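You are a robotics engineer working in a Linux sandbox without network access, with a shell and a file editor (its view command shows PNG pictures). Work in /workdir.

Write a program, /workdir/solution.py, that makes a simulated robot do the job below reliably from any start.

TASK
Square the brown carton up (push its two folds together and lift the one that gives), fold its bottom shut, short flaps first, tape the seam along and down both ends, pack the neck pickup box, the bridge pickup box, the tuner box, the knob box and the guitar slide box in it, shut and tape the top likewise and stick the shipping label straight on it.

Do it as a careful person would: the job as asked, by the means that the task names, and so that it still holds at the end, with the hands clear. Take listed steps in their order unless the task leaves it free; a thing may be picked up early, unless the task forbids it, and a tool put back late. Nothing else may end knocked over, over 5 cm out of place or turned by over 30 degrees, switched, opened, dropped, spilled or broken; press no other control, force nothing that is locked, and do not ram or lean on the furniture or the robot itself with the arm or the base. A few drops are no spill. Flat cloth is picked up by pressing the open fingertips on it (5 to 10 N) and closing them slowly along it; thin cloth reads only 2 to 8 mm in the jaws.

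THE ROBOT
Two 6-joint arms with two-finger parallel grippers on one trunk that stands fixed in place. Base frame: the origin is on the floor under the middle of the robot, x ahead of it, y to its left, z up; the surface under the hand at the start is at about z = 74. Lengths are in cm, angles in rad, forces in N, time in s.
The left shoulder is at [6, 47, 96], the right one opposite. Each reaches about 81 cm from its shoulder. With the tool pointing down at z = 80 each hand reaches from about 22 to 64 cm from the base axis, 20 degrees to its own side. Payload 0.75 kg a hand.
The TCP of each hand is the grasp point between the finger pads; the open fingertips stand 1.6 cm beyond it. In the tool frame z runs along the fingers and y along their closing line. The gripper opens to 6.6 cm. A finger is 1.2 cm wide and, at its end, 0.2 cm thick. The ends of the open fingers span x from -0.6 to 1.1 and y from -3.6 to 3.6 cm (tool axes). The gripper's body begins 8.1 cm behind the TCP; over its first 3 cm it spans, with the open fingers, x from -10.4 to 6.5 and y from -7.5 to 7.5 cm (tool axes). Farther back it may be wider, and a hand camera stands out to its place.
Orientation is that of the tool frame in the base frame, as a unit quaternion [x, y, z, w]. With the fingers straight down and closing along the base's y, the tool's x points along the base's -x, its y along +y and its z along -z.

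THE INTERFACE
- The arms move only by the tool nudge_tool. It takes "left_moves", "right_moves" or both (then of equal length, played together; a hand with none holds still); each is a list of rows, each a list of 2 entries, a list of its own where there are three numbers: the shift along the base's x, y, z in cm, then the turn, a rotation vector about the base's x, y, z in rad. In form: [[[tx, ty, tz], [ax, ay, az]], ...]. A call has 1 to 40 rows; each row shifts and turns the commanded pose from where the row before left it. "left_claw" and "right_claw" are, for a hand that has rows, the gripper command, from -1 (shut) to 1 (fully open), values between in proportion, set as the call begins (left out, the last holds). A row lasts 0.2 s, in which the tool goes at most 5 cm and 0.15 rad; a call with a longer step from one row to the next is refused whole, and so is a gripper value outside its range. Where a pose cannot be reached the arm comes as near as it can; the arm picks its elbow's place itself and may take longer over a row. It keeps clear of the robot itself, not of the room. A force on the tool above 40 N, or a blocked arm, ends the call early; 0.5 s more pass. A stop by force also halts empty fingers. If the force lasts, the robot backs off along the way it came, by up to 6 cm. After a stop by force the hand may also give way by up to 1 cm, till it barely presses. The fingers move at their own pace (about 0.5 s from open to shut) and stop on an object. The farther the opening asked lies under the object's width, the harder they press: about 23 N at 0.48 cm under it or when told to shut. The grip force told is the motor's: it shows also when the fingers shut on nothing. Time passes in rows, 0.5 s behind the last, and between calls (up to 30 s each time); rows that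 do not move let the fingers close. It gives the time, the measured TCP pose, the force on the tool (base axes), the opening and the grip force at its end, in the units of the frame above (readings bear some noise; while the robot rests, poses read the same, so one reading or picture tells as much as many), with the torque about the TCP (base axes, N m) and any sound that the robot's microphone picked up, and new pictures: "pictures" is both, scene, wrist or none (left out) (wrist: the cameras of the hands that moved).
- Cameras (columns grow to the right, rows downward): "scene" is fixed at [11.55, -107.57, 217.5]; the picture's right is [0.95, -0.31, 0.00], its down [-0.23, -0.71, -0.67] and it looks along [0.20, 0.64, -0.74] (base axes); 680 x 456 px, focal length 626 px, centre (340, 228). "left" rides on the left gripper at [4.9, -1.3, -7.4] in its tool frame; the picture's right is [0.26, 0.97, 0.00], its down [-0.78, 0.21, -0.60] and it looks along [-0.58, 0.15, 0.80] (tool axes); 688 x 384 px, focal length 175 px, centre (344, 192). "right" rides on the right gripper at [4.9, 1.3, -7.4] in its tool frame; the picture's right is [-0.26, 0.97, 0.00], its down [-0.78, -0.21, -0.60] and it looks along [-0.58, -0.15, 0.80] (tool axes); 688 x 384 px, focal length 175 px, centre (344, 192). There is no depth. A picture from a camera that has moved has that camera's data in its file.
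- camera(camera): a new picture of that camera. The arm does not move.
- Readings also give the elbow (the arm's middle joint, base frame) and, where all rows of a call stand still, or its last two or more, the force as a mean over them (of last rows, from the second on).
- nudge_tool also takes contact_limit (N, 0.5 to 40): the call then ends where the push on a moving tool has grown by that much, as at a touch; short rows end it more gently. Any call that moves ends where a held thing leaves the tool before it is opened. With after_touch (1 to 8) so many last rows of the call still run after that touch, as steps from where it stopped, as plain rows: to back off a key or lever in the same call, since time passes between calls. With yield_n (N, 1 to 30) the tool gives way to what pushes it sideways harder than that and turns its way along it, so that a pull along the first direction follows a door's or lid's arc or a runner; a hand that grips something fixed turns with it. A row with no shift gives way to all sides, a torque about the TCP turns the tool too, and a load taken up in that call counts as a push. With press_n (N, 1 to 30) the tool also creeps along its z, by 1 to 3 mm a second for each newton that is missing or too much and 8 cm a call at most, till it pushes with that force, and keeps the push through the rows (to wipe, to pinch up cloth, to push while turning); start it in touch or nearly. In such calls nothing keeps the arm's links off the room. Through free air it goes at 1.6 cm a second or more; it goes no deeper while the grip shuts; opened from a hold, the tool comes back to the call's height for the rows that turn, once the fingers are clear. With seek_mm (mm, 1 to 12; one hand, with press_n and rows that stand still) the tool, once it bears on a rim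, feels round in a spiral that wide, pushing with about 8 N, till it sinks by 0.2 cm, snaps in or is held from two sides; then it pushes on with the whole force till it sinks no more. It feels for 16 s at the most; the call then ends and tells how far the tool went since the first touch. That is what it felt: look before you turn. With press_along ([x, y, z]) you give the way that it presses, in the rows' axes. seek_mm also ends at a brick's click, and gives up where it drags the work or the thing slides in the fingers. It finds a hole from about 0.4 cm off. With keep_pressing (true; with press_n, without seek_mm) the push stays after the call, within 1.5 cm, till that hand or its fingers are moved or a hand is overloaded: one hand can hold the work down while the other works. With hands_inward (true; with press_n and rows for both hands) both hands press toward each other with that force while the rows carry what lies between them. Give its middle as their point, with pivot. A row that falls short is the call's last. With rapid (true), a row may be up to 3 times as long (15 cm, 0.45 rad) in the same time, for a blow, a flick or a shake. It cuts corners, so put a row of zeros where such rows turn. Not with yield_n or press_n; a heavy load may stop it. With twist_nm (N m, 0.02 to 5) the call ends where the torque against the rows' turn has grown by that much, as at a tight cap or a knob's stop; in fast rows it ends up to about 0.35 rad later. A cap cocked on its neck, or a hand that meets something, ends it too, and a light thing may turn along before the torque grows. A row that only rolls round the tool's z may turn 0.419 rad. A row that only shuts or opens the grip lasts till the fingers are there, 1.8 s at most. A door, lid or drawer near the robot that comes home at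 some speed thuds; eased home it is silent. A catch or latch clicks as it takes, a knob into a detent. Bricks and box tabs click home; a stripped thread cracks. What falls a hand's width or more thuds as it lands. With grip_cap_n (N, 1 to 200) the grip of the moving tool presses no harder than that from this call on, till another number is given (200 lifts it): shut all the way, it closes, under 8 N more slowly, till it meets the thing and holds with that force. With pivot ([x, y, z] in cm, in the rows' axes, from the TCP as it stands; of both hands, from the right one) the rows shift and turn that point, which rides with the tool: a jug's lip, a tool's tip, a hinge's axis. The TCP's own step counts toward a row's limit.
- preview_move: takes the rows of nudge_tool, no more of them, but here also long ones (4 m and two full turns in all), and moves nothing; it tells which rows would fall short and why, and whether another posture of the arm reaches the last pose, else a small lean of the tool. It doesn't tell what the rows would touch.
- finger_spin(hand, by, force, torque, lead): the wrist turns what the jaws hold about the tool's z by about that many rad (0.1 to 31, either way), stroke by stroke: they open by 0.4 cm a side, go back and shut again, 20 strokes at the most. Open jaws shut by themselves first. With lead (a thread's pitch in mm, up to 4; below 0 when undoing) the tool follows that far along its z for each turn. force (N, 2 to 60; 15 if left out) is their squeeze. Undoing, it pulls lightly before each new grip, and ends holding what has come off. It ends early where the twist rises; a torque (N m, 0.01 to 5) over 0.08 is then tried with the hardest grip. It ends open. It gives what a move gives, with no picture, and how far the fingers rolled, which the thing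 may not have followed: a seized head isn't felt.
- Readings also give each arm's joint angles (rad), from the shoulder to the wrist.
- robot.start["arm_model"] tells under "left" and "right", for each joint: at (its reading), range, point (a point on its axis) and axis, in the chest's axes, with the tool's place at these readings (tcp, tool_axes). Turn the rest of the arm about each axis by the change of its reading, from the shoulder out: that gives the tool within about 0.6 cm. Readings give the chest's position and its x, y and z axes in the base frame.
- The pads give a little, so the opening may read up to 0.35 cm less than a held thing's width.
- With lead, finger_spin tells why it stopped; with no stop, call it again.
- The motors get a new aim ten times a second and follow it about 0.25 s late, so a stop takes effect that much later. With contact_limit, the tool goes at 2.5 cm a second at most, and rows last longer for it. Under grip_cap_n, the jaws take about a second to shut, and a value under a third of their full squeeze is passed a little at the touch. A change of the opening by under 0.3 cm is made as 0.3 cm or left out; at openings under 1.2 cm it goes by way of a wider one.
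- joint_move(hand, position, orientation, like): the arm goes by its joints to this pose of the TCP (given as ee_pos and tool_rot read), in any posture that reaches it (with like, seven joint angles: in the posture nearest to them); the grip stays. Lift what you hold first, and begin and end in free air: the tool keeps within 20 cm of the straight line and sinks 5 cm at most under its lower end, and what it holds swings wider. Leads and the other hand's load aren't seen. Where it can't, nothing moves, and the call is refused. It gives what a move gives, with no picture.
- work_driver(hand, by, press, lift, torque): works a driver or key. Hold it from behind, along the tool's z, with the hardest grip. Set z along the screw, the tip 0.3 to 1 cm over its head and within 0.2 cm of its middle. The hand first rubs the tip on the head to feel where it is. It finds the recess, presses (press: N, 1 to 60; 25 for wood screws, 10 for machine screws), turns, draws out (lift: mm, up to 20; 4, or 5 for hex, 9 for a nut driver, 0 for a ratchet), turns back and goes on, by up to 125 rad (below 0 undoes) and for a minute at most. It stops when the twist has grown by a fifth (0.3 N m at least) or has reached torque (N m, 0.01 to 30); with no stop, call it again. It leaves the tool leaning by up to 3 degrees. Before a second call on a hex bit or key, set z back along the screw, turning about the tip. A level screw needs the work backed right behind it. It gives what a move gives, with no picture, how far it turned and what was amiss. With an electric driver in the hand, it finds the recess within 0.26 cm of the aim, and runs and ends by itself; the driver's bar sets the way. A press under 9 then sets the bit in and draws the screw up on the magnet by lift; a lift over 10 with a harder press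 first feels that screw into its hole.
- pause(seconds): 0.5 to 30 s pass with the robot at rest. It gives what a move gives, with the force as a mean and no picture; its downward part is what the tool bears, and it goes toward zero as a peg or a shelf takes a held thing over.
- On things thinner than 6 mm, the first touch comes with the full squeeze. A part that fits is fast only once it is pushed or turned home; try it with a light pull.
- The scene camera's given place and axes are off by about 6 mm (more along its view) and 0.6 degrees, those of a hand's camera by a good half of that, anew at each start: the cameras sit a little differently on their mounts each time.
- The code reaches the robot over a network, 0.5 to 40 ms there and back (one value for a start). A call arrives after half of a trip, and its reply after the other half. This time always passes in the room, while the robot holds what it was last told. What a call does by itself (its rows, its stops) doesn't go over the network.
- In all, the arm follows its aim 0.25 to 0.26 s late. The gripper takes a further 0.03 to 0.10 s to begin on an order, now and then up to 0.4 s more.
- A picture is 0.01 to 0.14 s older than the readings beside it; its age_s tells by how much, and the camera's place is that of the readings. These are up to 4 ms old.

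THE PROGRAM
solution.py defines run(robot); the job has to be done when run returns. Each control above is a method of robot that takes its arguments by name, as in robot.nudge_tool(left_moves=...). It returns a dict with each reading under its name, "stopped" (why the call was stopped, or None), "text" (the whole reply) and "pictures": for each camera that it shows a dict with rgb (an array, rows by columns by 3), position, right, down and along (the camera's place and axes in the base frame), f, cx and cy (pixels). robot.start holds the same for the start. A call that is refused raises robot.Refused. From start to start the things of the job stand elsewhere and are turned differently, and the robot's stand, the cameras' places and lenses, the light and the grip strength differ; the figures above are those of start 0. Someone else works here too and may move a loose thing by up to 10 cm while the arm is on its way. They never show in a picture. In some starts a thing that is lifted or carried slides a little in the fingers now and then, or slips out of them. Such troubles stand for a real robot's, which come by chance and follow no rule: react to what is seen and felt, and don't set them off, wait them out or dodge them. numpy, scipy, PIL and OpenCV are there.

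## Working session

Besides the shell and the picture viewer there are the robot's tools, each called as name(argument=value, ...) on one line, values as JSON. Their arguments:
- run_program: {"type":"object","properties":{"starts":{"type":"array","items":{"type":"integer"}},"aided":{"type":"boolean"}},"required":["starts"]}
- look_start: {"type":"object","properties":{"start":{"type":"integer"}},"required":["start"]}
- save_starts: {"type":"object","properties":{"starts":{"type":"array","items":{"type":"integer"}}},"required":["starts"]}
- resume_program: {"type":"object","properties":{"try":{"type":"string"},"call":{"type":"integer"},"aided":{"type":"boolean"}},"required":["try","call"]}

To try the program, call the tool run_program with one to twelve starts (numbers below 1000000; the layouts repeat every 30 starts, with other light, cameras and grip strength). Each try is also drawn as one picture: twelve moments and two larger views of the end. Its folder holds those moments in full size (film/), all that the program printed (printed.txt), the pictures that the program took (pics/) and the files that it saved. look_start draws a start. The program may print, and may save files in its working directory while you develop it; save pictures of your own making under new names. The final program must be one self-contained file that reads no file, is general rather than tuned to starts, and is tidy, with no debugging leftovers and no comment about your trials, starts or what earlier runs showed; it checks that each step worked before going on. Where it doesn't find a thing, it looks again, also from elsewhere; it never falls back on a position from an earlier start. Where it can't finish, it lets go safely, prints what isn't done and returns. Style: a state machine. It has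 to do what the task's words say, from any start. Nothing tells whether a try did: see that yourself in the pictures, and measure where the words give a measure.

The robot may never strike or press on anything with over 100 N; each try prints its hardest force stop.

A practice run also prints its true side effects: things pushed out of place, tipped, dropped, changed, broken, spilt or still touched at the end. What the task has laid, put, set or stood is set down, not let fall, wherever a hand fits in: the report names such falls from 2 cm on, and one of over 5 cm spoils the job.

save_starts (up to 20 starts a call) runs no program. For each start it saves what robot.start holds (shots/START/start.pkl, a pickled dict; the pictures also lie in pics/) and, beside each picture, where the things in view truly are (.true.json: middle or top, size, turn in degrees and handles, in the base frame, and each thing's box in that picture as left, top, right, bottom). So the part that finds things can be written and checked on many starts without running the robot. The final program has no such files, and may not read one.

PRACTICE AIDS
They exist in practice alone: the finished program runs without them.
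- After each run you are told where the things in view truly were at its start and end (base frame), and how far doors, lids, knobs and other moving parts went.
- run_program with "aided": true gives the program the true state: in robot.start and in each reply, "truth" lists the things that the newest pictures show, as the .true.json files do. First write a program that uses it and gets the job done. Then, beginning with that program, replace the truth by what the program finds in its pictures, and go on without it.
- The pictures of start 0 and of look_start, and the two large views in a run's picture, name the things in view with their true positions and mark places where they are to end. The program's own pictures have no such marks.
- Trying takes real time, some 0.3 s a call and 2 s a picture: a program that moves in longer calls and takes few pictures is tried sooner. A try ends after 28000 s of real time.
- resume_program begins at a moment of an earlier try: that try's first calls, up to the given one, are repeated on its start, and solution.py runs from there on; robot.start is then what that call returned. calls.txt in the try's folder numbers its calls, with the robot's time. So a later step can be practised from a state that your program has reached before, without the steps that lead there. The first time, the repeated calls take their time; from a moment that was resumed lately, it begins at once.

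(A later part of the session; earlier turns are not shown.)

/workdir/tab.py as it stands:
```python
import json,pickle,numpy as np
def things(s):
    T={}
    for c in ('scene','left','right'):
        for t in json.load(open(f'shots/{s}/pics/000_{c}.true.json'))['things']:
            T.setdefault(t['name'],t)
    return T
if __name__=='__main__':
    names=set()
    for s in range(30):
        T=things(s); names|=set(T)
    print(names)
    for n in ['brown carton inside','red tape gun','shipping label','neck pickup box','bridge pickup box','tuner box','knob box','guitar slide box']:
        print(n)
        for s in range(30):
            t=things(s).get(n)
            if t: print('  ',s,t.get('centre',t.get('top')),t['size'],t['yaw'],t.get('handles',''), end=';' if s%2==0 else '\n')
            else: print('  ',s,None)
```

```bash
cd /workdir; python3 - <<'E'
from tab import *
for s in range(30):
    T=things(s)
    print(s,[ (n.replace('brown carton','c'), t.get('centre'),t.get('now')) for n,t in T.items() if 'wall' in n or n=='brown carton' or 'feeder' in n])
for s in range(30):
    T=things(s)
    for n in ('brown carton','label feeder'):
        if n in T: print(s,T[n])
from PIL import Image
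for k in range(6,30,12):
    W=Image.new('RGB',(500*4,400*3))
    for i in range(12):
        W.paste(Image.open(f'/workdir/shots/{k+i}/pics/000_scene.png').crop((150,30,650,430)),(500*(i%4),400*(i//4)))
    W.save(f'/workdir/pics/m{k}.png')
E
```

```text
0 [('c back wall', [49.9, 0.5, 75.1], 178.0), ('c left wall', [48.3, 19.4, 74.8], 2.0)]
1 [('c', [43.7, 11.4, 74.2], None), ('c back wall', [48.4, -3.9, 75.1], 178.0), ('c left wall', [42.9, 14.3, 74.8], 2.0), ('label feeder', [59.9, 39.8, 77.7], None)]
2 [('c', [44.4, 13.1, 74.2], None), ('c back wall', [46.0, -2.8, 75.1], 178.0), ('c left wall', [44.1, 16.1, 74.8], 2.0), ('label feeder', [62.5, 38.1, 77.7], None)]
3 [('c', [43.2, 10.2, 74.2], None), ('c back wall', [46.8, -5.4, 75.1], 178.0), ('c left wall', [42.5, 13.1, 74.8], 2.0)]
4 [('c', [45.7, 17.5, 74.2], None), ('c back wall', [45.3, 1.5, 75.1], 178.0), ('c left wall', [45.8, 20.5, 74.8], 2.0), ('label feeder', [64.5, 35.9, 77.7], None)]
5 [('c back wall', [41.6, -1.7, 75.1], 178.0), ('c right wall', [40.7, -4.5, 74.5], 2.0), ('c left wall', [47.4, 16.5, 74.8], 2.0)]
6 [('c back wall', [44.5, 10.7, 75.1], 178.0), ('label feeder', [56.9, 48.0, 77.7], None), ('c left wall', [51.0, 28.6, 74.8], 2.0)]
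7 [('c back wall', [48.8, -2.0, 75.1], 178.0), ('c right wall', [48.8, -5.0, 74.5], 2.0), ('c left wall', [48.8, 17.0, 74.8], 2.0)]
8 [('c', [33.1, 14.1, 74.2], None), ('c back wall', [32.2, -1.9, 75.1], 178.0), ('c left wall', [33.2, 17.1, 74.8], 2.0)]
9 [('c', [43.8, 14.0, 74.2], None), ('label feeder', [56.9, 38.0, 77.7], None), ('c back wall', [43.8, -2.0, 75.1], 178.0), ('c right wall', [43.8, -5.0, 74.5], 2.0), ('c left wall', [43.8, 17.0, 74.8], 2.0)]
10 [('label feeder', [56.9, 38.0, 77.7], None), ('c left wall', [43.8, 17.0, 74.8], 2.0)]
11 [('c back wall', [48.8, -2.0, 75.1], 178.0), ('c right wall', [48.8, -5.0, 74.5], 2.0), ('c left wall', [48.8, 17.0, 74.8], 2.0)]
12 [('c back wall', [49.7, 2.5, 75.1], 178.0), ('c right wall', [49.2, -0.5, 74.5], 2.0), ('c left wall', [52.9, 21.2, 74.8], 2.0)]
13 [('c', [39.8, 12.2, 74.2], None), ('c left wall', [38.7, 15.0, 74.8], 2.0), ('c back wall', [45.9, -2.6, 75.1], 178.0)]
14 [('c', [43.8, 19.0, 74.2], None), ('c back wall', [43.8, 3.0, 75.1], 178.0), ('c left wall', [43.8, 22.0, 74.8], 2.0), ('label feeder', [56.9, 43.0, 77.7], None)]
15 [('c', [43.2, 8.9, 74.2], None), ('c back wall', [46.5, -6.8, 75.1], 178.0), ('c left wall', [42.6, 11.8, 74.8], 2.0)]
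16 [('c', [38.3, 13.3, 74.2], None), ('c back wall', [44.3, -1.6, 75.1], 178.0), ('c left wall', [37.2, 16.1, 74.8], 2.0), ('c right wall', [45.4, -4.4, 74.5], 2.0)]
17 [('c back wall', [48.8, -2.0, 75.1], 178.0), ('c right wall', [48.8, -5.0, 74.5], 2.0), ('c left wall', [48.8, 17.0, 74.8], 2.0)]
18 [('c', [48.8, 14.4, 74.2], None), ('label feeder', [59.0, 36.3, 77.7], None), ('c left wall', [48.4, 17.4, 74.8], 2.0)]
19 [('c', [44.3, 12.1, 74.2], None), ('c back wall', [41.9, -3.7, 75.1], 178.0), ('c left wall', [44.8, 15.1, 74.8], 2.0)]
20 [('c', [43.8, 19.0, 74.2], None), ('c back wall', [43.8, 3.0, 75.1], 178.0), ('c left wall', [43.8, 22.0, 74.8], 2.0), ('label feeder', [56.9, 43.0, 77.7], None)]
21 [('c', [46.8, 13.4, 74.2], None), ('c back wall', [50.4, -2.2, 75.1], 178.0), ('c left wall', [46.2, 16.3, 74.8], 2.0)]
22 [('c left wall', [50.0, 21.2, 74.8], 2.0), ('label feeder', [65.6, 36.2, 77.7], None)]
23 [('c back wall', [42.5, 2.5, 75.1], 178.0), ('c right wall', [41.5, -0.4, 74.5], 2.0), ('c left wall', [48.3, 20.6, 74.8], 2.0)]
24 [('c back wall', [49.8, -3.5, 75.1], 178.0), ('c right wall', [49.6, -6.5, 74.5], 2.0), ('c left wall', [51.0, 15.4, 74.8], 2.0)]
25 [('c back wall', [50.9, -5.3, 75.1], 178.0), ('c right wall', [51.0, -8.3, 74.5], 2.0), ('c left wall', [50.3, 13.7, 74.8], 2.0)]
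26 [('c', [46.8, 15.0, 74.2], None), ('c back wall', [49.3, -0.8, 75.1], 178.0), ('c left wall', [46.3, 18.0, 74.8], 2.0)]
27 [('c back wall', [53.8, 3.0, 75.1], 178.0), ('c right wall', [53.8, 0.0, 74.5], 2.0), ('c left wall', [53.8, 22.0, 74.8], 2.0), ('label feeder', [66.9, 43.0, 77.7], None)]
28 [('c back wall', [45.2, -0.2, 75.1], 178.0), ('c left wall', [49.4, 18.4, 74.8], 2.0)]
29 [('c back wall', [48.8, -2.0, 75.1], 178.0), ('c right wall', [48.8, -5.0, 74.5], 2.0), ('c left wall', [48.8, 17.0, 74.8], 2.0)]
1 {'name': 'brown carton', 'centre': [43.7, 11.4, 74.2], 'size': [22.0, 10.1, 0.4], 'yaw': -73.0, 'tilt': 0, 'foot_top_z': [74.0, 74.3]}
1 {'name': 'label feeder', 'centre': [59.9, 39.8, 77.7], 'size': [12.0, 11.8, 7.5], 'yaw': -111.0, 'tilt': 0, 'foot_top_z': [74.0, 81.5], 'box': [340, 107, 378, 149]}
2 {'name': 'brown carton', 'centre': [44.4, 13.1, 74.2], 'size': [22.0, 10.1, 0.4], 'yaw': -84.0, 'tilt': 0, 'foot_top_z': [74.0, 74.3]}
2 {'name': 'label feeder', 'centre': [62.5, 38.1, 77.7], 'size': [12.0, 11.8, 7.5], 'yaw': -86.0, 'tilt': 0, 'foot_top_z': [74.0, 81.5], 'box': [279, 159, 328, 197]}
3 {'name': 'brown carton', 'centre': [43.2, 10.2, 74.2], 'size': [22.0, 10.1, 0.4], 'yaw': -77.0, 'tilt': 0, 'foot_top_z': [74.0, 74.3]}
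4 {'name': 'brown carton', 'centre': [45.7, 17.5, 74.2], 'size': [22.0, 10.1, 0.4], 'yaw': -92.0, 'tilt': 0, 'foot_top_z': [74.0, 74.3]}
4 {'name': 'label feeder', 'centre': [64.5, 35.9, 77.7], 'size': [12.0, 11.8, 7.5], 'yaw': -52.0, 'tilt': 0, 'foot_top_z': [74.0, 81.5], 'box': [334, 113, 381, 160]}
6 {'name': 'label feeder', 'centre': [56.9, 48.0, 77.7], 'size': [12.0, 11.8, 7.5], 'yaw': -90.0, 'tilt': 0, 'foot_top_z': [74.0, 81.5], 'box': [324, 119, 373, 169]}
8 {'name': 'brown carton', 'centre': [33.1, 14.1, 74.2], 'size': [22.0, 10.1, 0.4], 'yaw': -93.0, 'tilt': 0, 'foot_top_z': [74.0, 74.3]}
9 {'name': 'brown carton', 'centre': [43.8, 14.0, 74.2], 'size': [22.0, 10.1, 0.4], 'yaw': -90.0, 'tilt': 0, 'foot_top_z': [74.0, 74.3]}
9 {'name': 'label feeder', 'centre': [56.9, 38.0, 77.7], 'size': [12.0, 11.8, 7.5], 'yaw': -90.0, 'tilt': 0, 'foot_top_z': [74.0, 81.5], 'box': [335, 106, 387, 153]}
10 {'name': 'label feeder', 'centre': [56.9, 38.0, 77.7], 'size': [12.0, 11.8, 7.5], 'yaw': -90.0, 'tilt': 0, 'foot_top_z': [74.0, 81.5], 'box': [237, 112, 297, 171]}
13 {'name': 'brown carton', 'centre': [39.8, 12.2, 74.2], 'size': [22.0, 10.1, 0.4], 'yaw': -68.0, 'tilt': 0, 'foot_top_z': [74.0, 74.3]}
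14 {'name': 'brown carton', 'centre': [43.8, 19.0, 74.2], 'size': [22.0, 10.1, 0.4], 'yaw': -90.0, 'tilt': 0, 'foot_top_z': [74.0, 74.3]}
14 {'name': 'label feeder', 'centre': [56.9, 43.0, 77.7], 'size': [12.0, 11.8, 7.5], 'yaw': -90.0, 'tilt': 0, 'foot_top_z': [74.0, 81.5], 'box': [132, 157, 209, 227]}
15 {'name': 'brown carton', 'centre': [43.2, 8.9, 74.2], 'size': [22.0, 10.1, 0.4], 'yaw': -78.0, 'tilt': 0, 'foot_top_z': [74.0, 74.3], 'box': [323, 238, 412, 301]}
16 {'name': 'brown carton', 'centre': [38.3, 13.3, 74.2], 'size': [22.0, 10.1, 0.4], 'yaw': -68.0, 'tilt': 0, 'foot_top_z': [74.0, 74.3]}
18 {'name': 'brown carton', 'centre': [48.8, 14.4, 74.2], 'size': [22.0, 10.1, 0.4], 'yaw': -82.0, 'tilt': 0, 'foot_top_z': [74.0, 74.3]}
18 {'name': 'label feeder', 'centre': [59.0, 36.3, 77.7], 'size': [12.0, 11.8, 7.5], 'yaw': -93.0, 'tilt': 0, 'foot_top_z': [74.0, 81.5], 'box': [310, 109, 363, 161]}
19 {'name': 'brown carton', 'centre': [44.3, 12.1, 74.2], 'size': [22.0, 10.1, 0.4], 'yaw': -99.0, 'tilt': 0, 'foot_top_z': [74.0, 74.3]}
20 {'name': 'brown carton', 'centre': [43.8, 19.0, 74.2], 'size': [22.0, 10.1, 0.4], 'yaw': -90.0, 'tilt': 0, 'foot_top_z': [74.0, 74.3]}
20 {'name': 'label feeder', 'centre': [56.9, 43.0, 77.7], 'size': [12.0, 11.8, 7.5], 'yaw': -90.0, 'tilt': 0, 'foot_top_z': [74.0, 81.5], 'box': [344, 87, 393, 138]}
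21 {'name': 'brown carton', 'centre': [46.8, 13.4, 74.2], 'size': [22.0, 10.1, 0.4], 'yaw': -77.0, 'tilt': 0, 'foot_top_z': [74.0, 74.3]}
22 {'name': 'label feeder', 'centre': [65.6, 36.2, 77.7], 'size': [12.0, 11.8, 7.5], 'yaw': -95.0, 'tilt': 0, 'foot_top_z': [74.0, 81.5], 'box': [336, 125, 390, 179]}
26 {'name': 'brown carton', 'centre': [46.8, 15.0, 74.2], 'size': [22.0, 10.1, 0.4], 'yaw': -81.0, 'tilt': 0, 'foot_top_z': [74.0, 74.3]}
27 {'name': 'label feeder', 'centre': [66.9, 43.0, 77.7], 'size': [12.0, 11.8, 7.5], 'yaw': -90.0, 'tilt': 0, 'foot_top_z': [74.0, 81.5], 'box': [337, 92, 393, 148]}
```

View /workdir/pics/m6.png

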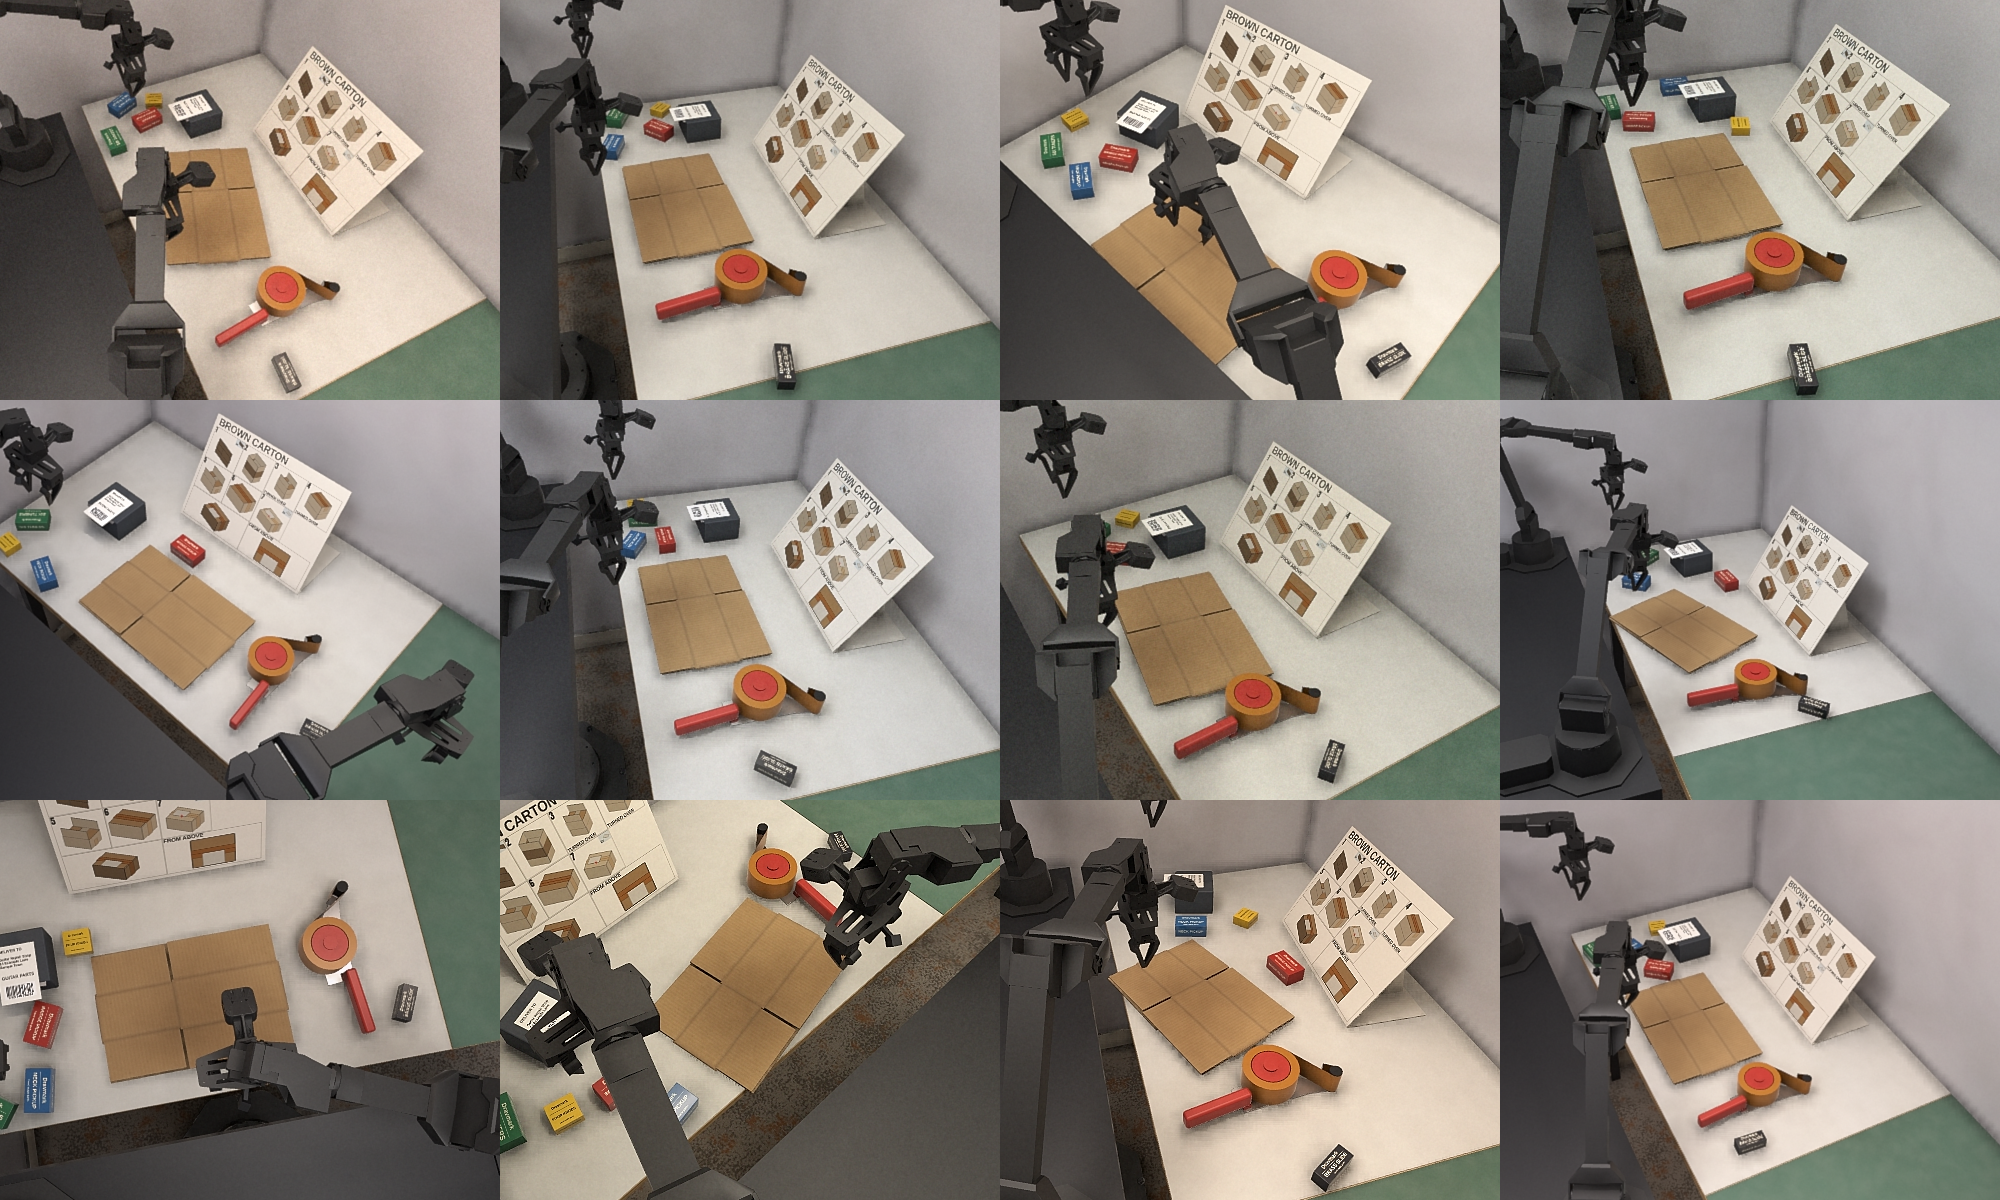

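```bash
mkdir -p /workdir/src && cd /workdir && cat > src/xbase.py <<'E'
import numpy as np, json, pickle
from scipy.spatial.transform import Rotation as Rot
np.set_printoptions(precision=2, suppress=True, linewidth=170)
DOWN = np.diag([-1., 1., -1.])
def rv(v): return Rot.from_rotvec(v).as_matrix()
def Rz(a): return rv([0,0,np.radians(a)])
def Ry(a): return rv([0,np.radians(a),0])
def Rx(a): return rv([np.radians(a),0,0])
def logR(R): return Rot.from_matrix(R).as_rotvec()
def frame(z, x):
    z=np.array(z,float); z/=np.linalg.norm(z); x=np.array(x,float); x=x-z*(x@z); x/=np.linalg.norm(x)
    return np.column_stack([x,np.cross(z,x),z])
class Bot:
    def __init__(s, robot):
        s.r=robot; s.last=robot.start; s.n=0
        s.cmd={h:s.pose(h) for h in ('left','right')}
        s.truth={}
        s.log=[]
        s.upd(robot.start)
    def upd(s,o):
        s.last=o
        for t in o.get('truth',[]) or []:
            if isinstance(t,dict): s.truth[t['name']]=t
    def pose(s,h):
        return np.array(s.last[h+'_ee_pos'],float), Rot.from_quat(s.last[h+'_tool_rot']).as_matrix()
    def rows(s,a,b,n):
        return [[((b[0]-a[0])/n).tolist(), (logR(b[1]@a[1].T)/n).tolist()]]*n
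    def show(s,h,tag=''):
        p,R=s.pose(h); c=s.cmd[h]
        print(tag,h,'t',s.last['time_s'],'p',p,'err',p-c[0],'rerr',np.degrees(logR(R@c[1].T)),'F',s.last[h+'_wrist_force'],'T',s.last[h+'_ft_torque'],'w',s.last[h+'_grip_width'],s.last[h+'_finger_force'],'q',np.array(s.last[h+'_joint angles']), s.last['stopped'] or '')
    def go(s,left=None,right=None,step=3.,astep=.14,hold=0,**kw):
        T={h:t for h,t in (('left',left),('right',right)) if t is not None}
        for h,t in T.items():
            T[h]=(s.cmd[h][0] if t[0] is None else np.array(t[0],float), s.cmd[h][1] if t[1] is None else t[1])
        n=max([1]+[int(np.ceil(max(np.linalg.norm(t[0]-s.cmd[h][0])/step,np.linalg.norm(logR(t[1]@s.cmd[h][1].T))/astep))) for h,t in T.items()])
        rows={h:s.rows(s.cmd[h],t,n)+[[[0,0,0],[0,0,0]]]*hold for h,t in T.items()}
        n+=hold
        for i in range(0,n,40):
            k=dict(kw)
            if i+40<n: k.pop('pictures',None)
            o=s.r.nudge_tool(**{h+'_moves':r[i:i+40] for h,r in rows.items()},**k)
            s.upd(o)
            if o['stopped']:
                for h in T: s.cmd[h]=s.pose(h)
                print('STOP',o['stopped'])
                return o
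        s.cmd.update(T)
        return o
E
cat > src/e1.py <<'E'
def run(robot):
    b=Bot(robot)
    print({k:v for k,v in robot.start.items() if k=='truth'})
    o=b.go(left=([45,35,100],DOWN),right=([45,-20,100],DOWN),pictures='both'); print(o['text']); print(o.keys())
    b.show('left');b.show('right')
    for i in range(3):
        b.go(left=(None,None),right=(None,None)); b.show('left');b.show('right')
    # sheet
    b.go(left=([58,18,104],Rz(-20)@Ry(-25)@DOWN),pictures='wrist'); b.show('left')
    b.go(left=([66,14,103],Rz(-20)@Ry(-25)@DOWN),pictures='wrist'); b.show('left')
    b.go(left=([64,14,92],Rz(-20)@Ry(-25)@DOWN),pictures='wrist'); b.show('left')
    # feeder
    b.go(left=([52,36,92],DOWN),pictures='wrist'); b.show('left')
    b.go(left=([48,36,85],Ry(-30)@DOWN),pictures='wrist'); b.show('left')
    b.go(left=([45,40,105],DOWN))
    # gun
    b.go(right=([42,-22,90],DOWN),pictures='wrist'); b.show('right')
    b.go(right=([52,-20,90],Ry(20)@DOWN),pictures='wrist'); b.show('right')
    b.go(right=([60,-20,85],Ry(20)@DOWN),pictures='wrist'); b.show('right')
    b.go(right=([60,-20,90],Rz(80)@DOWN))
    b.go(right=([60,-29,80],Rz(80)@DOWN),pictures='wrist'); b.show('right')
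    b.go(right=([60,-29,90],Rz(80)@DOWN))
    b.go(right=([62,-10,90],Rz(-80)@DOWN))
    b.go(right=([62,-10,80],Rz(-80)@DOWN),pictures='wrist'); b.show('right')
    o=robot.camera(camera='scene'); print(o.keys(), o['text'])
    o=robot.preview_move(right_moves=[[[100,0,0],[0,0,0]]]); print(o)
E
cat src/xbase.py src/e1.py > solution.py
```

```text
(no output)
```

run_program(starts=[0], aided=true)

```text
start 0: the program ran to its end; ended at 29 s after 20 calls; force stops 0; side effects: none; picture: runs/004_start0/film.png
truly, at the start (base frame, cm): neck pickup box middle [37.0, 30.8, 75.8], turned -94.0 degrees; brown carton inside top [44.1, 16.1, 82.3], turned -85.0 degrees; bridge pickup box middle [45.2, 35.9, 75.8], turned 108.0 degrees; tuner box middle [42.2, 47.8, 75.7], turned 68.0 degrees; knob box middle [52.7, 52.9, 75.3], turned -149.0 degrees; guitar slide box middle [56.1, -40.3, 75.5], turned -136.0 degrees; shipping label middle [62.1, 35.0, 81.5], turned -97.0 degrees; brown carton back bottom flap middle [40.8, -0.3, 75.1], turned to 0.0 degrees (shut 90.0, open 0.0); brown carton back wall middle [49.9, 0.5, 75.1], turned to 178.0 degrees (shut 90.0, open 0.0); brown carton front bottom flap middle [39.5, 15.7, 74.2], turned to 0.0 degrees (shut 90.0, open 0.0); brown carton left bottom flap middle [39.6, 18.7, 74.8], turned to 0.0 degrees (shut 90.0, open 0.0); brown carton back top flap middle [59.0, 1.2, 75.1], turned to 0.0 degrees (shut 90.0, open 0.0); brown carton left wall middle [48.3, 19.4, 74.8], turned to 2.0 degrees (shut 90.0, open 0.0); red tape gun middle [50.7, -21.4, 76.9], turned 6.0 degrees; brown carton front top flap middle [57.7, 17.2, 74.2], turned to 0.0 degrees (shut 90.0, open 0.0); brown carton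 left top flap middle [57.0, 20.2, 74.8], turned to 0.0 degrees (shut 90.0, open 0.0)
truly, at the end (base frame, cm): brown carton middle [48.6, 16.4, 74.2], turned -85.0 degrees; neck pickup box middle [37.0, 30.8, 75.8], turned -94.0 degrees; brown carton inside top [44.1, 16.1, 82.3], turned -85.0 degrees; bridge pickup box middle [45.2, 35.9, 75.8], turned 108.0 degrees; tuner box middle [42.2, 47.8, 75.7], turned 68.0 degrees; knob box middle [52.7, 52.9, 75.3], turned -149.0 degrees; guitar slide box middle [56.1, -40.3, 75.5], turned -136.0 degrees; shipping label middle [62.1, 35.0, 81.5], turned -97.0 degrees; red tape gun middle [50.7, -21.4, 76.9], turned 6.0 degrees; brown carton back wall middle [49.9, 0.5, 75.1], turned to 178.0 degrees (shut 90.0, open 0.0); brown carton back top flap middle [59.0, 1.2, 75.1], turned to 0.0 degrees (shut 90.0, open 0.0); brown carton back bottom flap middle [40.8, -0.3, 75.1], turned to 0.0 degrees (shut 90.0, open 0.0); carton leaflet middle [81.5, 1.0, 87.3], turned -81.0 degrees; brown carton front top flap middle [57.7, 17.2, 74.2], turned to 0.0 degrees (shut 90.0, open 0.0); brown carton front bottom flap middle [39.5, 15.7, 74.2], turned to 0.0 degrees (shut 90.0, open 0.0); brown carton left wall middle [48.3, 19.4, 74.8], turned to 2.0 degrees (shut 90.0, open 0.0)
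truly, parts that move: brown carton back bottom flap turns from 90 (shut) to 0 (open) degrees: 0 at the start, 0 to 0 on the way, 0 at the end; brown carton back wall turns from 90 (shut) to 0 (open) degrees: 178 at the start, 178 to 178 on the way, 178 at the end; brown carton front bottom flap turns from 90 (shut) to 0 (open) degrees: 0 at the start, 0 to 0 on the way, 0 at the end; brown carton left bottom flap turns from 90 (shut) to 0 (open) degrees: 0 at the start, 0 to 0 on the way, 0 at the end; brown carton back top flap turns from 90 (shut) to 0 (open) degrees: 0 at the start, 0 to 0 on the way, 0 at the end; brown carton left wall turns from 90 (shut) to 0 (open) degrees: 2 at the start, 2 to 2 on the way, 2 at the end; brown carton front top flap turns from 90 (shut) to 0 (open) degrees: 0 at the start, 0 to 0 on the way, 0 at the end; brown carton left top flap turns from 90 (shut) to 0 (open) degrees: 0 at the start, 0 to 0 on the way, 0 at the end
 'tilt': 0, 'foot_top_z': [74.0, 74.3]}, {'name': 'neck pickup box', 'centre': [37.0, 30.8, 75.8], 'size': [8.5, 5.0, 3.6], 'yaw': -94.0, 'tilt': 0, 'foot_top_z': [74.0, 77.6]}, {'name': 'brown carton inside', 'top': [44.1, 16.1, 82.3], 'size': [20.8, 14.8], 'yaw': -85.0}, {'name': 'bridge pickup box', 'centre': [45.2, 35.9, 75.8], 'size': [8.5, 5.0, 3.6], 'yaw': 108.0, 'tilt': 0, 'foot_top_z': [74.0, 77.6]}, {'name': 'tuner box', 'centre': [42.2, 47.8, 75.7], 'size': [9.0, 5.2, 3.4], 'yaw': 68.0, 'tilt': 0, 'foot_top_z': [74.0, 77.4]}, {'name': 'knob box', 'centre': [52.7, 52.9, 75.3], 'size': [5.5, 5.0, 2.6], 'yaw': -149.0, 'tilt': 0, 'foot_top_z': [74.0, 76.6]}, {'name': 'guitar slide box', 'centre': [56.1, -40.3, 75.5], 'size': [7.2, 3.0, 3.0], 'yaw': -136.0, 'tilt': 0, 'foot_top_z': [74.0, 77.0]}, {'name':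 'shipping label', 'centre': [62.1, 35.0, 81.5], 'size': [7.6, 11.4, 0.0], 'yaw': -97.0, 'tilt': 0, 'foot_top_z': [81.4, 81.6]}, {'name': 'red tape gun', 'centre': [50.7, -21.4, 76.9], 'size': [30.7, 12.5, 5.8], 'yaw': 6.0, 'tilt': 0, 'foot_top_z': [74.0, 79.8], 'handles': [[41.5, -24.1, 76.9]]}, {'name': 'brown carton back wall', 'centre': [49.9, 0.5, 75.1], 'moves': 'turns', 'axis': [-1.0, -0.08, 0.0], 'pivot': [50.8, -10.5, 74.9], 'now': 178.0, 'shut_open': [90.0, 0.0]}, {'name': 'brown carton back top flap', 'centre': [59.0, 1.2, 75.1], 'handles': [[62.2, 1.5, 75.1]], 'moves': 'turns', 'axis': [-0.08, 1.0, 0.0], 'pivot': [55.0, 0.9, 75.1], 'now': 0.0, 'shut_open': [90.0, 0.0]}, {'name': 'brown carton back bottom flap', 'centre': [40.8, -0.3, 75.1], 'handles': [[37.9, -4.1, 75.1]], 'moves': 'turns', 'axis': [0.08, -1.0, 0.0], 'pivot': [44.9, 0.1, 75.1], 'now': 0.0, 'shut_open': [90.0, 0.0]}, {'name': 'carton leaflet', 'centre': [81.5, 1.0, 87.3], 'size': [42.0, 19.3, 26.5], 'yaw': -81.0, 'tilt': 0, 'foot_top_z': [74.0, 100.5]}, {'name': 'brown carton front top flap', 'centre': [57.7, 17.2, 74.2], 'handles': [[60.9, 17.5, 74.2]], 'moves': 'turns', 'axis': [0.08, -1.0, 0.0], 'pivot': [53.6, 16.8, 74.2], 'now': 0.0, 'shut_open': [90.0, 0.0]}, {'name': 'brown carton front bottom flap', 'centre': [39.5, 15.7, 74.2], 'handles': [[36.0, 19.0, 74.2]], 'moves': 'turns', 'axis': [-0.08, 1.0, 0.0], 'pivot': [43.5, 16.0, 74.2], 'now': 0.0, 'shut_open': [90.0, 0.0]}, {'name': 'brown carton left wall', 'centre': [48.3, 19.4, 74.8], 'moves': 'turns', 'axis': [-1.0, -0.08, 0.0], 'pivot': [49.0, 11.5, 74.9], 'now': 2.0, 'shut_open': [90.0, 0.0]}], 'pictures': {}}
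```

```bash
cd /workdir; ls runs/004_start0 runs/004_start0/pics; cut -c1-420 runs/004_start0/printed.txt | head -70; cut -c1-200 runs/004_start0/calls.txt | head
```

```text
runs/004_start0:
calls.txt
film
film.png
pics
printed.txt
solution.py

runs/004_start0/pics:
000_left.json
000_left.png
000_right.json
000_right.png
000_scene.json
000_scene.png
001_left.json
001_left.png
001_right.json
001_right.png
001_scene.json
001_scene.png
005_left.json
005_left.png
006_left.json
006_left.png
008_left.json
008_left.png
009_left.json
009_left.png
010_left.json
010_left.png
013_right.json
013_right.png
014_right.json
014_right.png
015_right.json
015_right.png
018_right.json
018_right.png
022_right.json
022_right.png
024_scene.json
024_scene.png
{'truth': [{'name': 'neck pickup box', 'centre': [37.0, 30.8, 75.8], 'size': [8.5, 5.0, 3.6], 'yaw': -94.0, 'tilt': 0, 'foot_top_z': [74.0, 77.6]}, {'name': 'brown carton inside', 'top': [44.1, 16.1, 82.3], 'size': [20.8, 14.8], 'yaw': -85.0}, {'name': 'bridge pickup box', 'centre': [45.2, 35.9, 75.8], 'size': [8.5, 5.0, 3.6], 'yaw': 108.0, 'tilt': 0, 'foot_top_z': [74.0, 77.6]}, {'name': 'tuner box', 'centre': [42.2
time_s: 1.9
left_ee_pos: [44.55, 35.05, 99.96]
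left_tool_rot: [0.001, 1.0, 0.001, -0.004]
left_wrist_force: [-8.5, 2.5, -2.6]
left_ft_torque: [0.05, 0.28, 0.02]
left_grip_width: 6.59
left_finger_force: 0.0
left_joint angles: [0.3, 0.168, 0.0, 1.559, 0.0, 1.424, 0.298]
left_elbow: [16.4, 43.8, 124.59]
right_ee_pos: [45.24, -20.11, 99.5]
right_tool_rot: [0.003, 1.0, 0.0, -0.007]
right_wrist_force: [12.6, 8.8, 1.8]
right_ft_torque: [-0.21, 0.09, 0.01]
right_grip_width: 6.59
right_finger_force: 0.0
right_joint angles: [0.597, 0.428, 0.0, 1.189, 0.009, 1.538, 0.604]
right_elbow: [20.8, -37.02, 120.8]
left joints allow a turn about the tool's z of: [3.316, -2.618]
right joints allow a turn about the tool's z of: [2.443, -3.665]
chest position: [0.01, 0.0, 96.0]
chest axes: [[1.0, 0.0, 0.0], [0.0, 1.0, 0.0], [0.0, 0.0, 1.0]]
dict_keys(['stopped', 'text', 'time_s', 'left_ee_pos', 'left_tool_rot', 'left_wrist_force', 'left_ft_torque', 'left_grip_width', 'left_finger_force', 'left_joint angles', 'left_elbow', 'right_ee_pos', 'right_tool_rot', 'right_wrist_force', 'right_ft_torque', 'right_grip_width', 'right_finger_force', 'right_joint angles', 'right_elbow', "left joints allow a turn about the tool's z of", "right joints allow a turn about
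 left t 1.9 p [44.55 35.05 99.96] err [-0.45  0.05 -0.04] rerr [ 0.11  0.46 -0.11] F [-8.5, 2.5, -2.6] T [0.05, 0.28, 0.02] w 6.59 0.0 q [0.3  0.17 0.   1.56 0.   1.42 0.3 ] 
 right t 1.9 p [ 45.24 -20.11  99.5 ] err [ 0.24 -0.11 -0.5 ] rerr [ 0.    0.8  -0.34] F [12.6, 8.8, 1.8] T [-0.21, 0.09, 0.01] w 6.59 0.0 q [0.6  0.43 0.   1.19 0.01 1.54 0.6 ] 
 left t 2.7 p [44.63 35.03 99.9 ] err [-0.37  0.03 -0.1 ] rerr [ 0.11  0.34 -0.11] F [-8.2, 1.7, -0.6] T [0.09, 0.26, 0.03] w 6.59 0.0 q [0.3  0.17 0.   1.56 0.   1.42 0.3 ] 
 right t 2.7 p [ 45.21 -20.1   99.48] err [ 0.21 -0.1  -0.52] rerr [ 0.    0.92 -0.34] F [12.2, 7.8, 2.8] T [-0.15, 0.09, -0.02] w 6.59 0.0 q [0.6  0.43 0.   1.19 0.01 1.54 0.6 ] 
 left t 3.4 p [44.65 35.03 99.91] err [-0.35  0.03 -0.09] rerr [ 0.11  0.34 -0.11] F [-8.4, 2.8, -1.9] T [0.11, 0.25, 0.0] w 6.59 0.1 q [0.3  0.17 0.   1.56 0.   1.42 0.3 ] 
 right t 3.4 p [ 45.2  -20.1   99.49] err [ 0.2  -0.1  -0.51] rerr [ 0.    0.92 -0.34] F [12.1, 7.9, 2.2] T [-0.2, 0.11, 0.0] w 6.59 0.1 q [0.6  0.43 0.   1.19 0.01 1.54 0.6 ] 
 left t 4.1 p [44.66 35.03 99.92] err [-0.34  0.03 -0.08] rerr [ 0.11  0.34 -0.11] F [-5.7, 2.2, -0.4] T [0.03, 0.26, 0.01] w 6.59 0.0 q [0.3  0.17 0.   1.55 0.   1.42 0.3 ] 
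 right t 4.1 p [ 45.19 -20.1   99.5 ] err [ 0.19 -0.1  -0.5 ] rerr [ 0.    0.92 -0.34] F [11.2, 7.0, 2.1] T [-0.15, 0.09, 0.01] w 6.59 0.0 q [0.6  0.43 0.   1.19 0.01 1.54 0.6 ] 
 left t 6.3 p [ 57.63  17.97 103.4 ] err [-0.37 -0.03 -0.6 ] rerr [ 0.04  0.96 -0.2 ] F [-12.7, 7.2, -3.9] T [-0.13, 0.01, 0.01] w 6.59 0.0 q [ 0.54  0.58  0.    0.86 -0.07  1.28  0.19] 
 left t 7.3 p [ 61.36  16.3  103.18] err [-4.64  2.3   0.18] rerr [-0.14  0.03 -0.1 ] F [-6.0, 3.2, -0.2] T [-0.11, -0.25, 0.03] w 6.59 0.0 q [ 0.53  0.9   0.    0.28 -0.07  1.53  0.17] 
 left t 8.7 p [59.08 16.6  90.5 ] err [-4.92  2.6  -1.5 ] rerr [ 0.78  1.76 -0.2 ] F [17.4, -9.4, -1.8] T [0.02, 0.19, 0.01] w 6.59 0.0 q [ 0.55  0.71  0.    1.06 -0.09  0.98  0.23] 
 left t 11.1 p [47.32 38.38 91.83] err [-4.68  2.38 -0.17] rerr [0.   0.57 0.23] F [9.4, -2.6, -1.8] T [-0.04, -0.29, -0.02] w 6.59 0.0 q [0.2  0.3  0.   1.65 0.   1.2  0.21] 
 left t 12.4 p [43.09 38.5  85.17] err [-4.91  2.5   0.17] rerr [-0.07  0.93  0.69] F [7.5, -2.9, -3.9] T [0.07, 0.06, 0.04] w 6.59 0.1 q [ 0.3   0.1   0.    2.32 -0.58  0.27  0.85] 
 right t 15.8 p [ 41.81 -22.2   89.81] err [-0.19 -0.2  -0.19] rerr [ 0.    0.8  -0.23] F [9.8, 7.5, -2.2] T [-0.15, 0.08, 0.04] w 6.59 0.0 q [0.6  0.37 0.   1.62 0.01 1.17 0.6 ] 
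 right t 17.4 p [ 51.71 -20.2   90.19] err [-0.29 -0.2   0.19] rerr [ 0.03  0.51 -0.47] F [-6.9, -3.5, 0.4] T [-0.14, -0.06, 0.0] w 6.59 0.1 q [0.47 1.11 0.   0.28 0.18 2.05 0.54] 
 right t 18.1 p [ 51.95 -20.07  90.3 ] err [-8.05 -0.07  5.3 ] rerr [ 0.39 -0.08 -0.42] F [-4.7, -1.3, 0.8] T [-0.01, -0.2, -0.05] w 6.59 0.0 q [0.47 1.14 0.   0.24 0.18 2.07 0.54] 
 right t 22.3 p [ 51.9  -29.19  84.28] err [-8.1  -0.19  4.28] rerr [ 0.19  3.16 -0.64] F [13.1, 4.4, -3.5] T [-0.03, 0.14, -0.03] w 6.59 0.1 q [ 0.36  0.65  0.    1.34  0.02  1.2  -1.03] 
 right t 28.8 p [ 53.12 -14.61  84.48] err [-8.88 -4.61  4.48] rerr [-0.6   0.2  36.31] F [9.1, 7.4, 0.9] T [-0.04, 0.15, 0.02] w 6.59 0.0 q [ 0.6   0.93  0.    0.79 -0.01  1.42  1.37] 
dict_keys(['stopped', 'text', 'taken', 'truth', 'pictures']) taken
{'stopped': None, 'text': 'right hand would fall short: row 1 (row 1: joint 2 at its end (1 is at the shoulder); short by 96.7 cm and 0.0 rad; no clear posture reaches the last pose from here)', 'right hand would fall short': 'row 1 (row 1: joint 2 at its end (1 is at the shoulder); short by 96.7 cm and 0.0 rad; no clear posture reaches the last pose from here)', 'truth': [{'name': 'brown carton', 'centre': [48.6, 16
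1 1.9 s nudge_tool
2 2.7 s nudge_tool
3 3.4 s nudge_tool
4 4.1 s nudge_tool
5 6.3 s nudge_tool
6 7.3 s nudge_tool
7 8.7 s nudge_tool
8 11.1 s nudge_tool
9 12.4 s nudge_tool
10 14.5 s nudge_tool
```

```bash
cd /workdir; cat > mont.py <<'E'
import sys
from PIL import Image, ImageDraw
def mont(files,out,cols=2,scale=1.0,crop=None):
    ims=[Image.open(f).convert('RGB') for f in files]
    if crop: ims=[i.crop(crop) for i in ims]
    ims=[i.resize((int(i.width*scale),int(i.height*scale)),Image.LANCZOS) for i in ims]
    w=max(i.width for i in ims);h=max(i.height for i in ims)
    W=Image.new('RGB',(w*cols,h*((len(ims)+cols-1)//cols)))
    for k,i in enumerate(ims):
        ImageDraw.Draw(i).text((3,3),files[k].split('/')[-1][:-4],fill=(255,255,0))
        W.paste(i,(w*(k%cols),h*(k//cols)))
    W.save(out)
if __name__=='__main__':
    import argparse
    a=argparse.ArgumentParser(); a.add_argument('files',nargs='+'); a.add_argument('-c',type=int,default=2); a.add_argument('-s',type=float,default=1); a.add_argument('-k'); a.add_argument('-o',default='/workdir/pics/v.png')
    a=a.parse_args(); mont(a.files,a.o,a.c,a.s,tuple(map(int,a.k.split(','))) if a.k else None)
E
cd runs/004_start0/pics; python3 /workdir/mont.py 006_left.png 008_left.png 009_left.png 010_left.png 013_right.png 014_right.png 018_right.png 022_right.png -c 2 -s 1.2
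```

```text
(no output)
```

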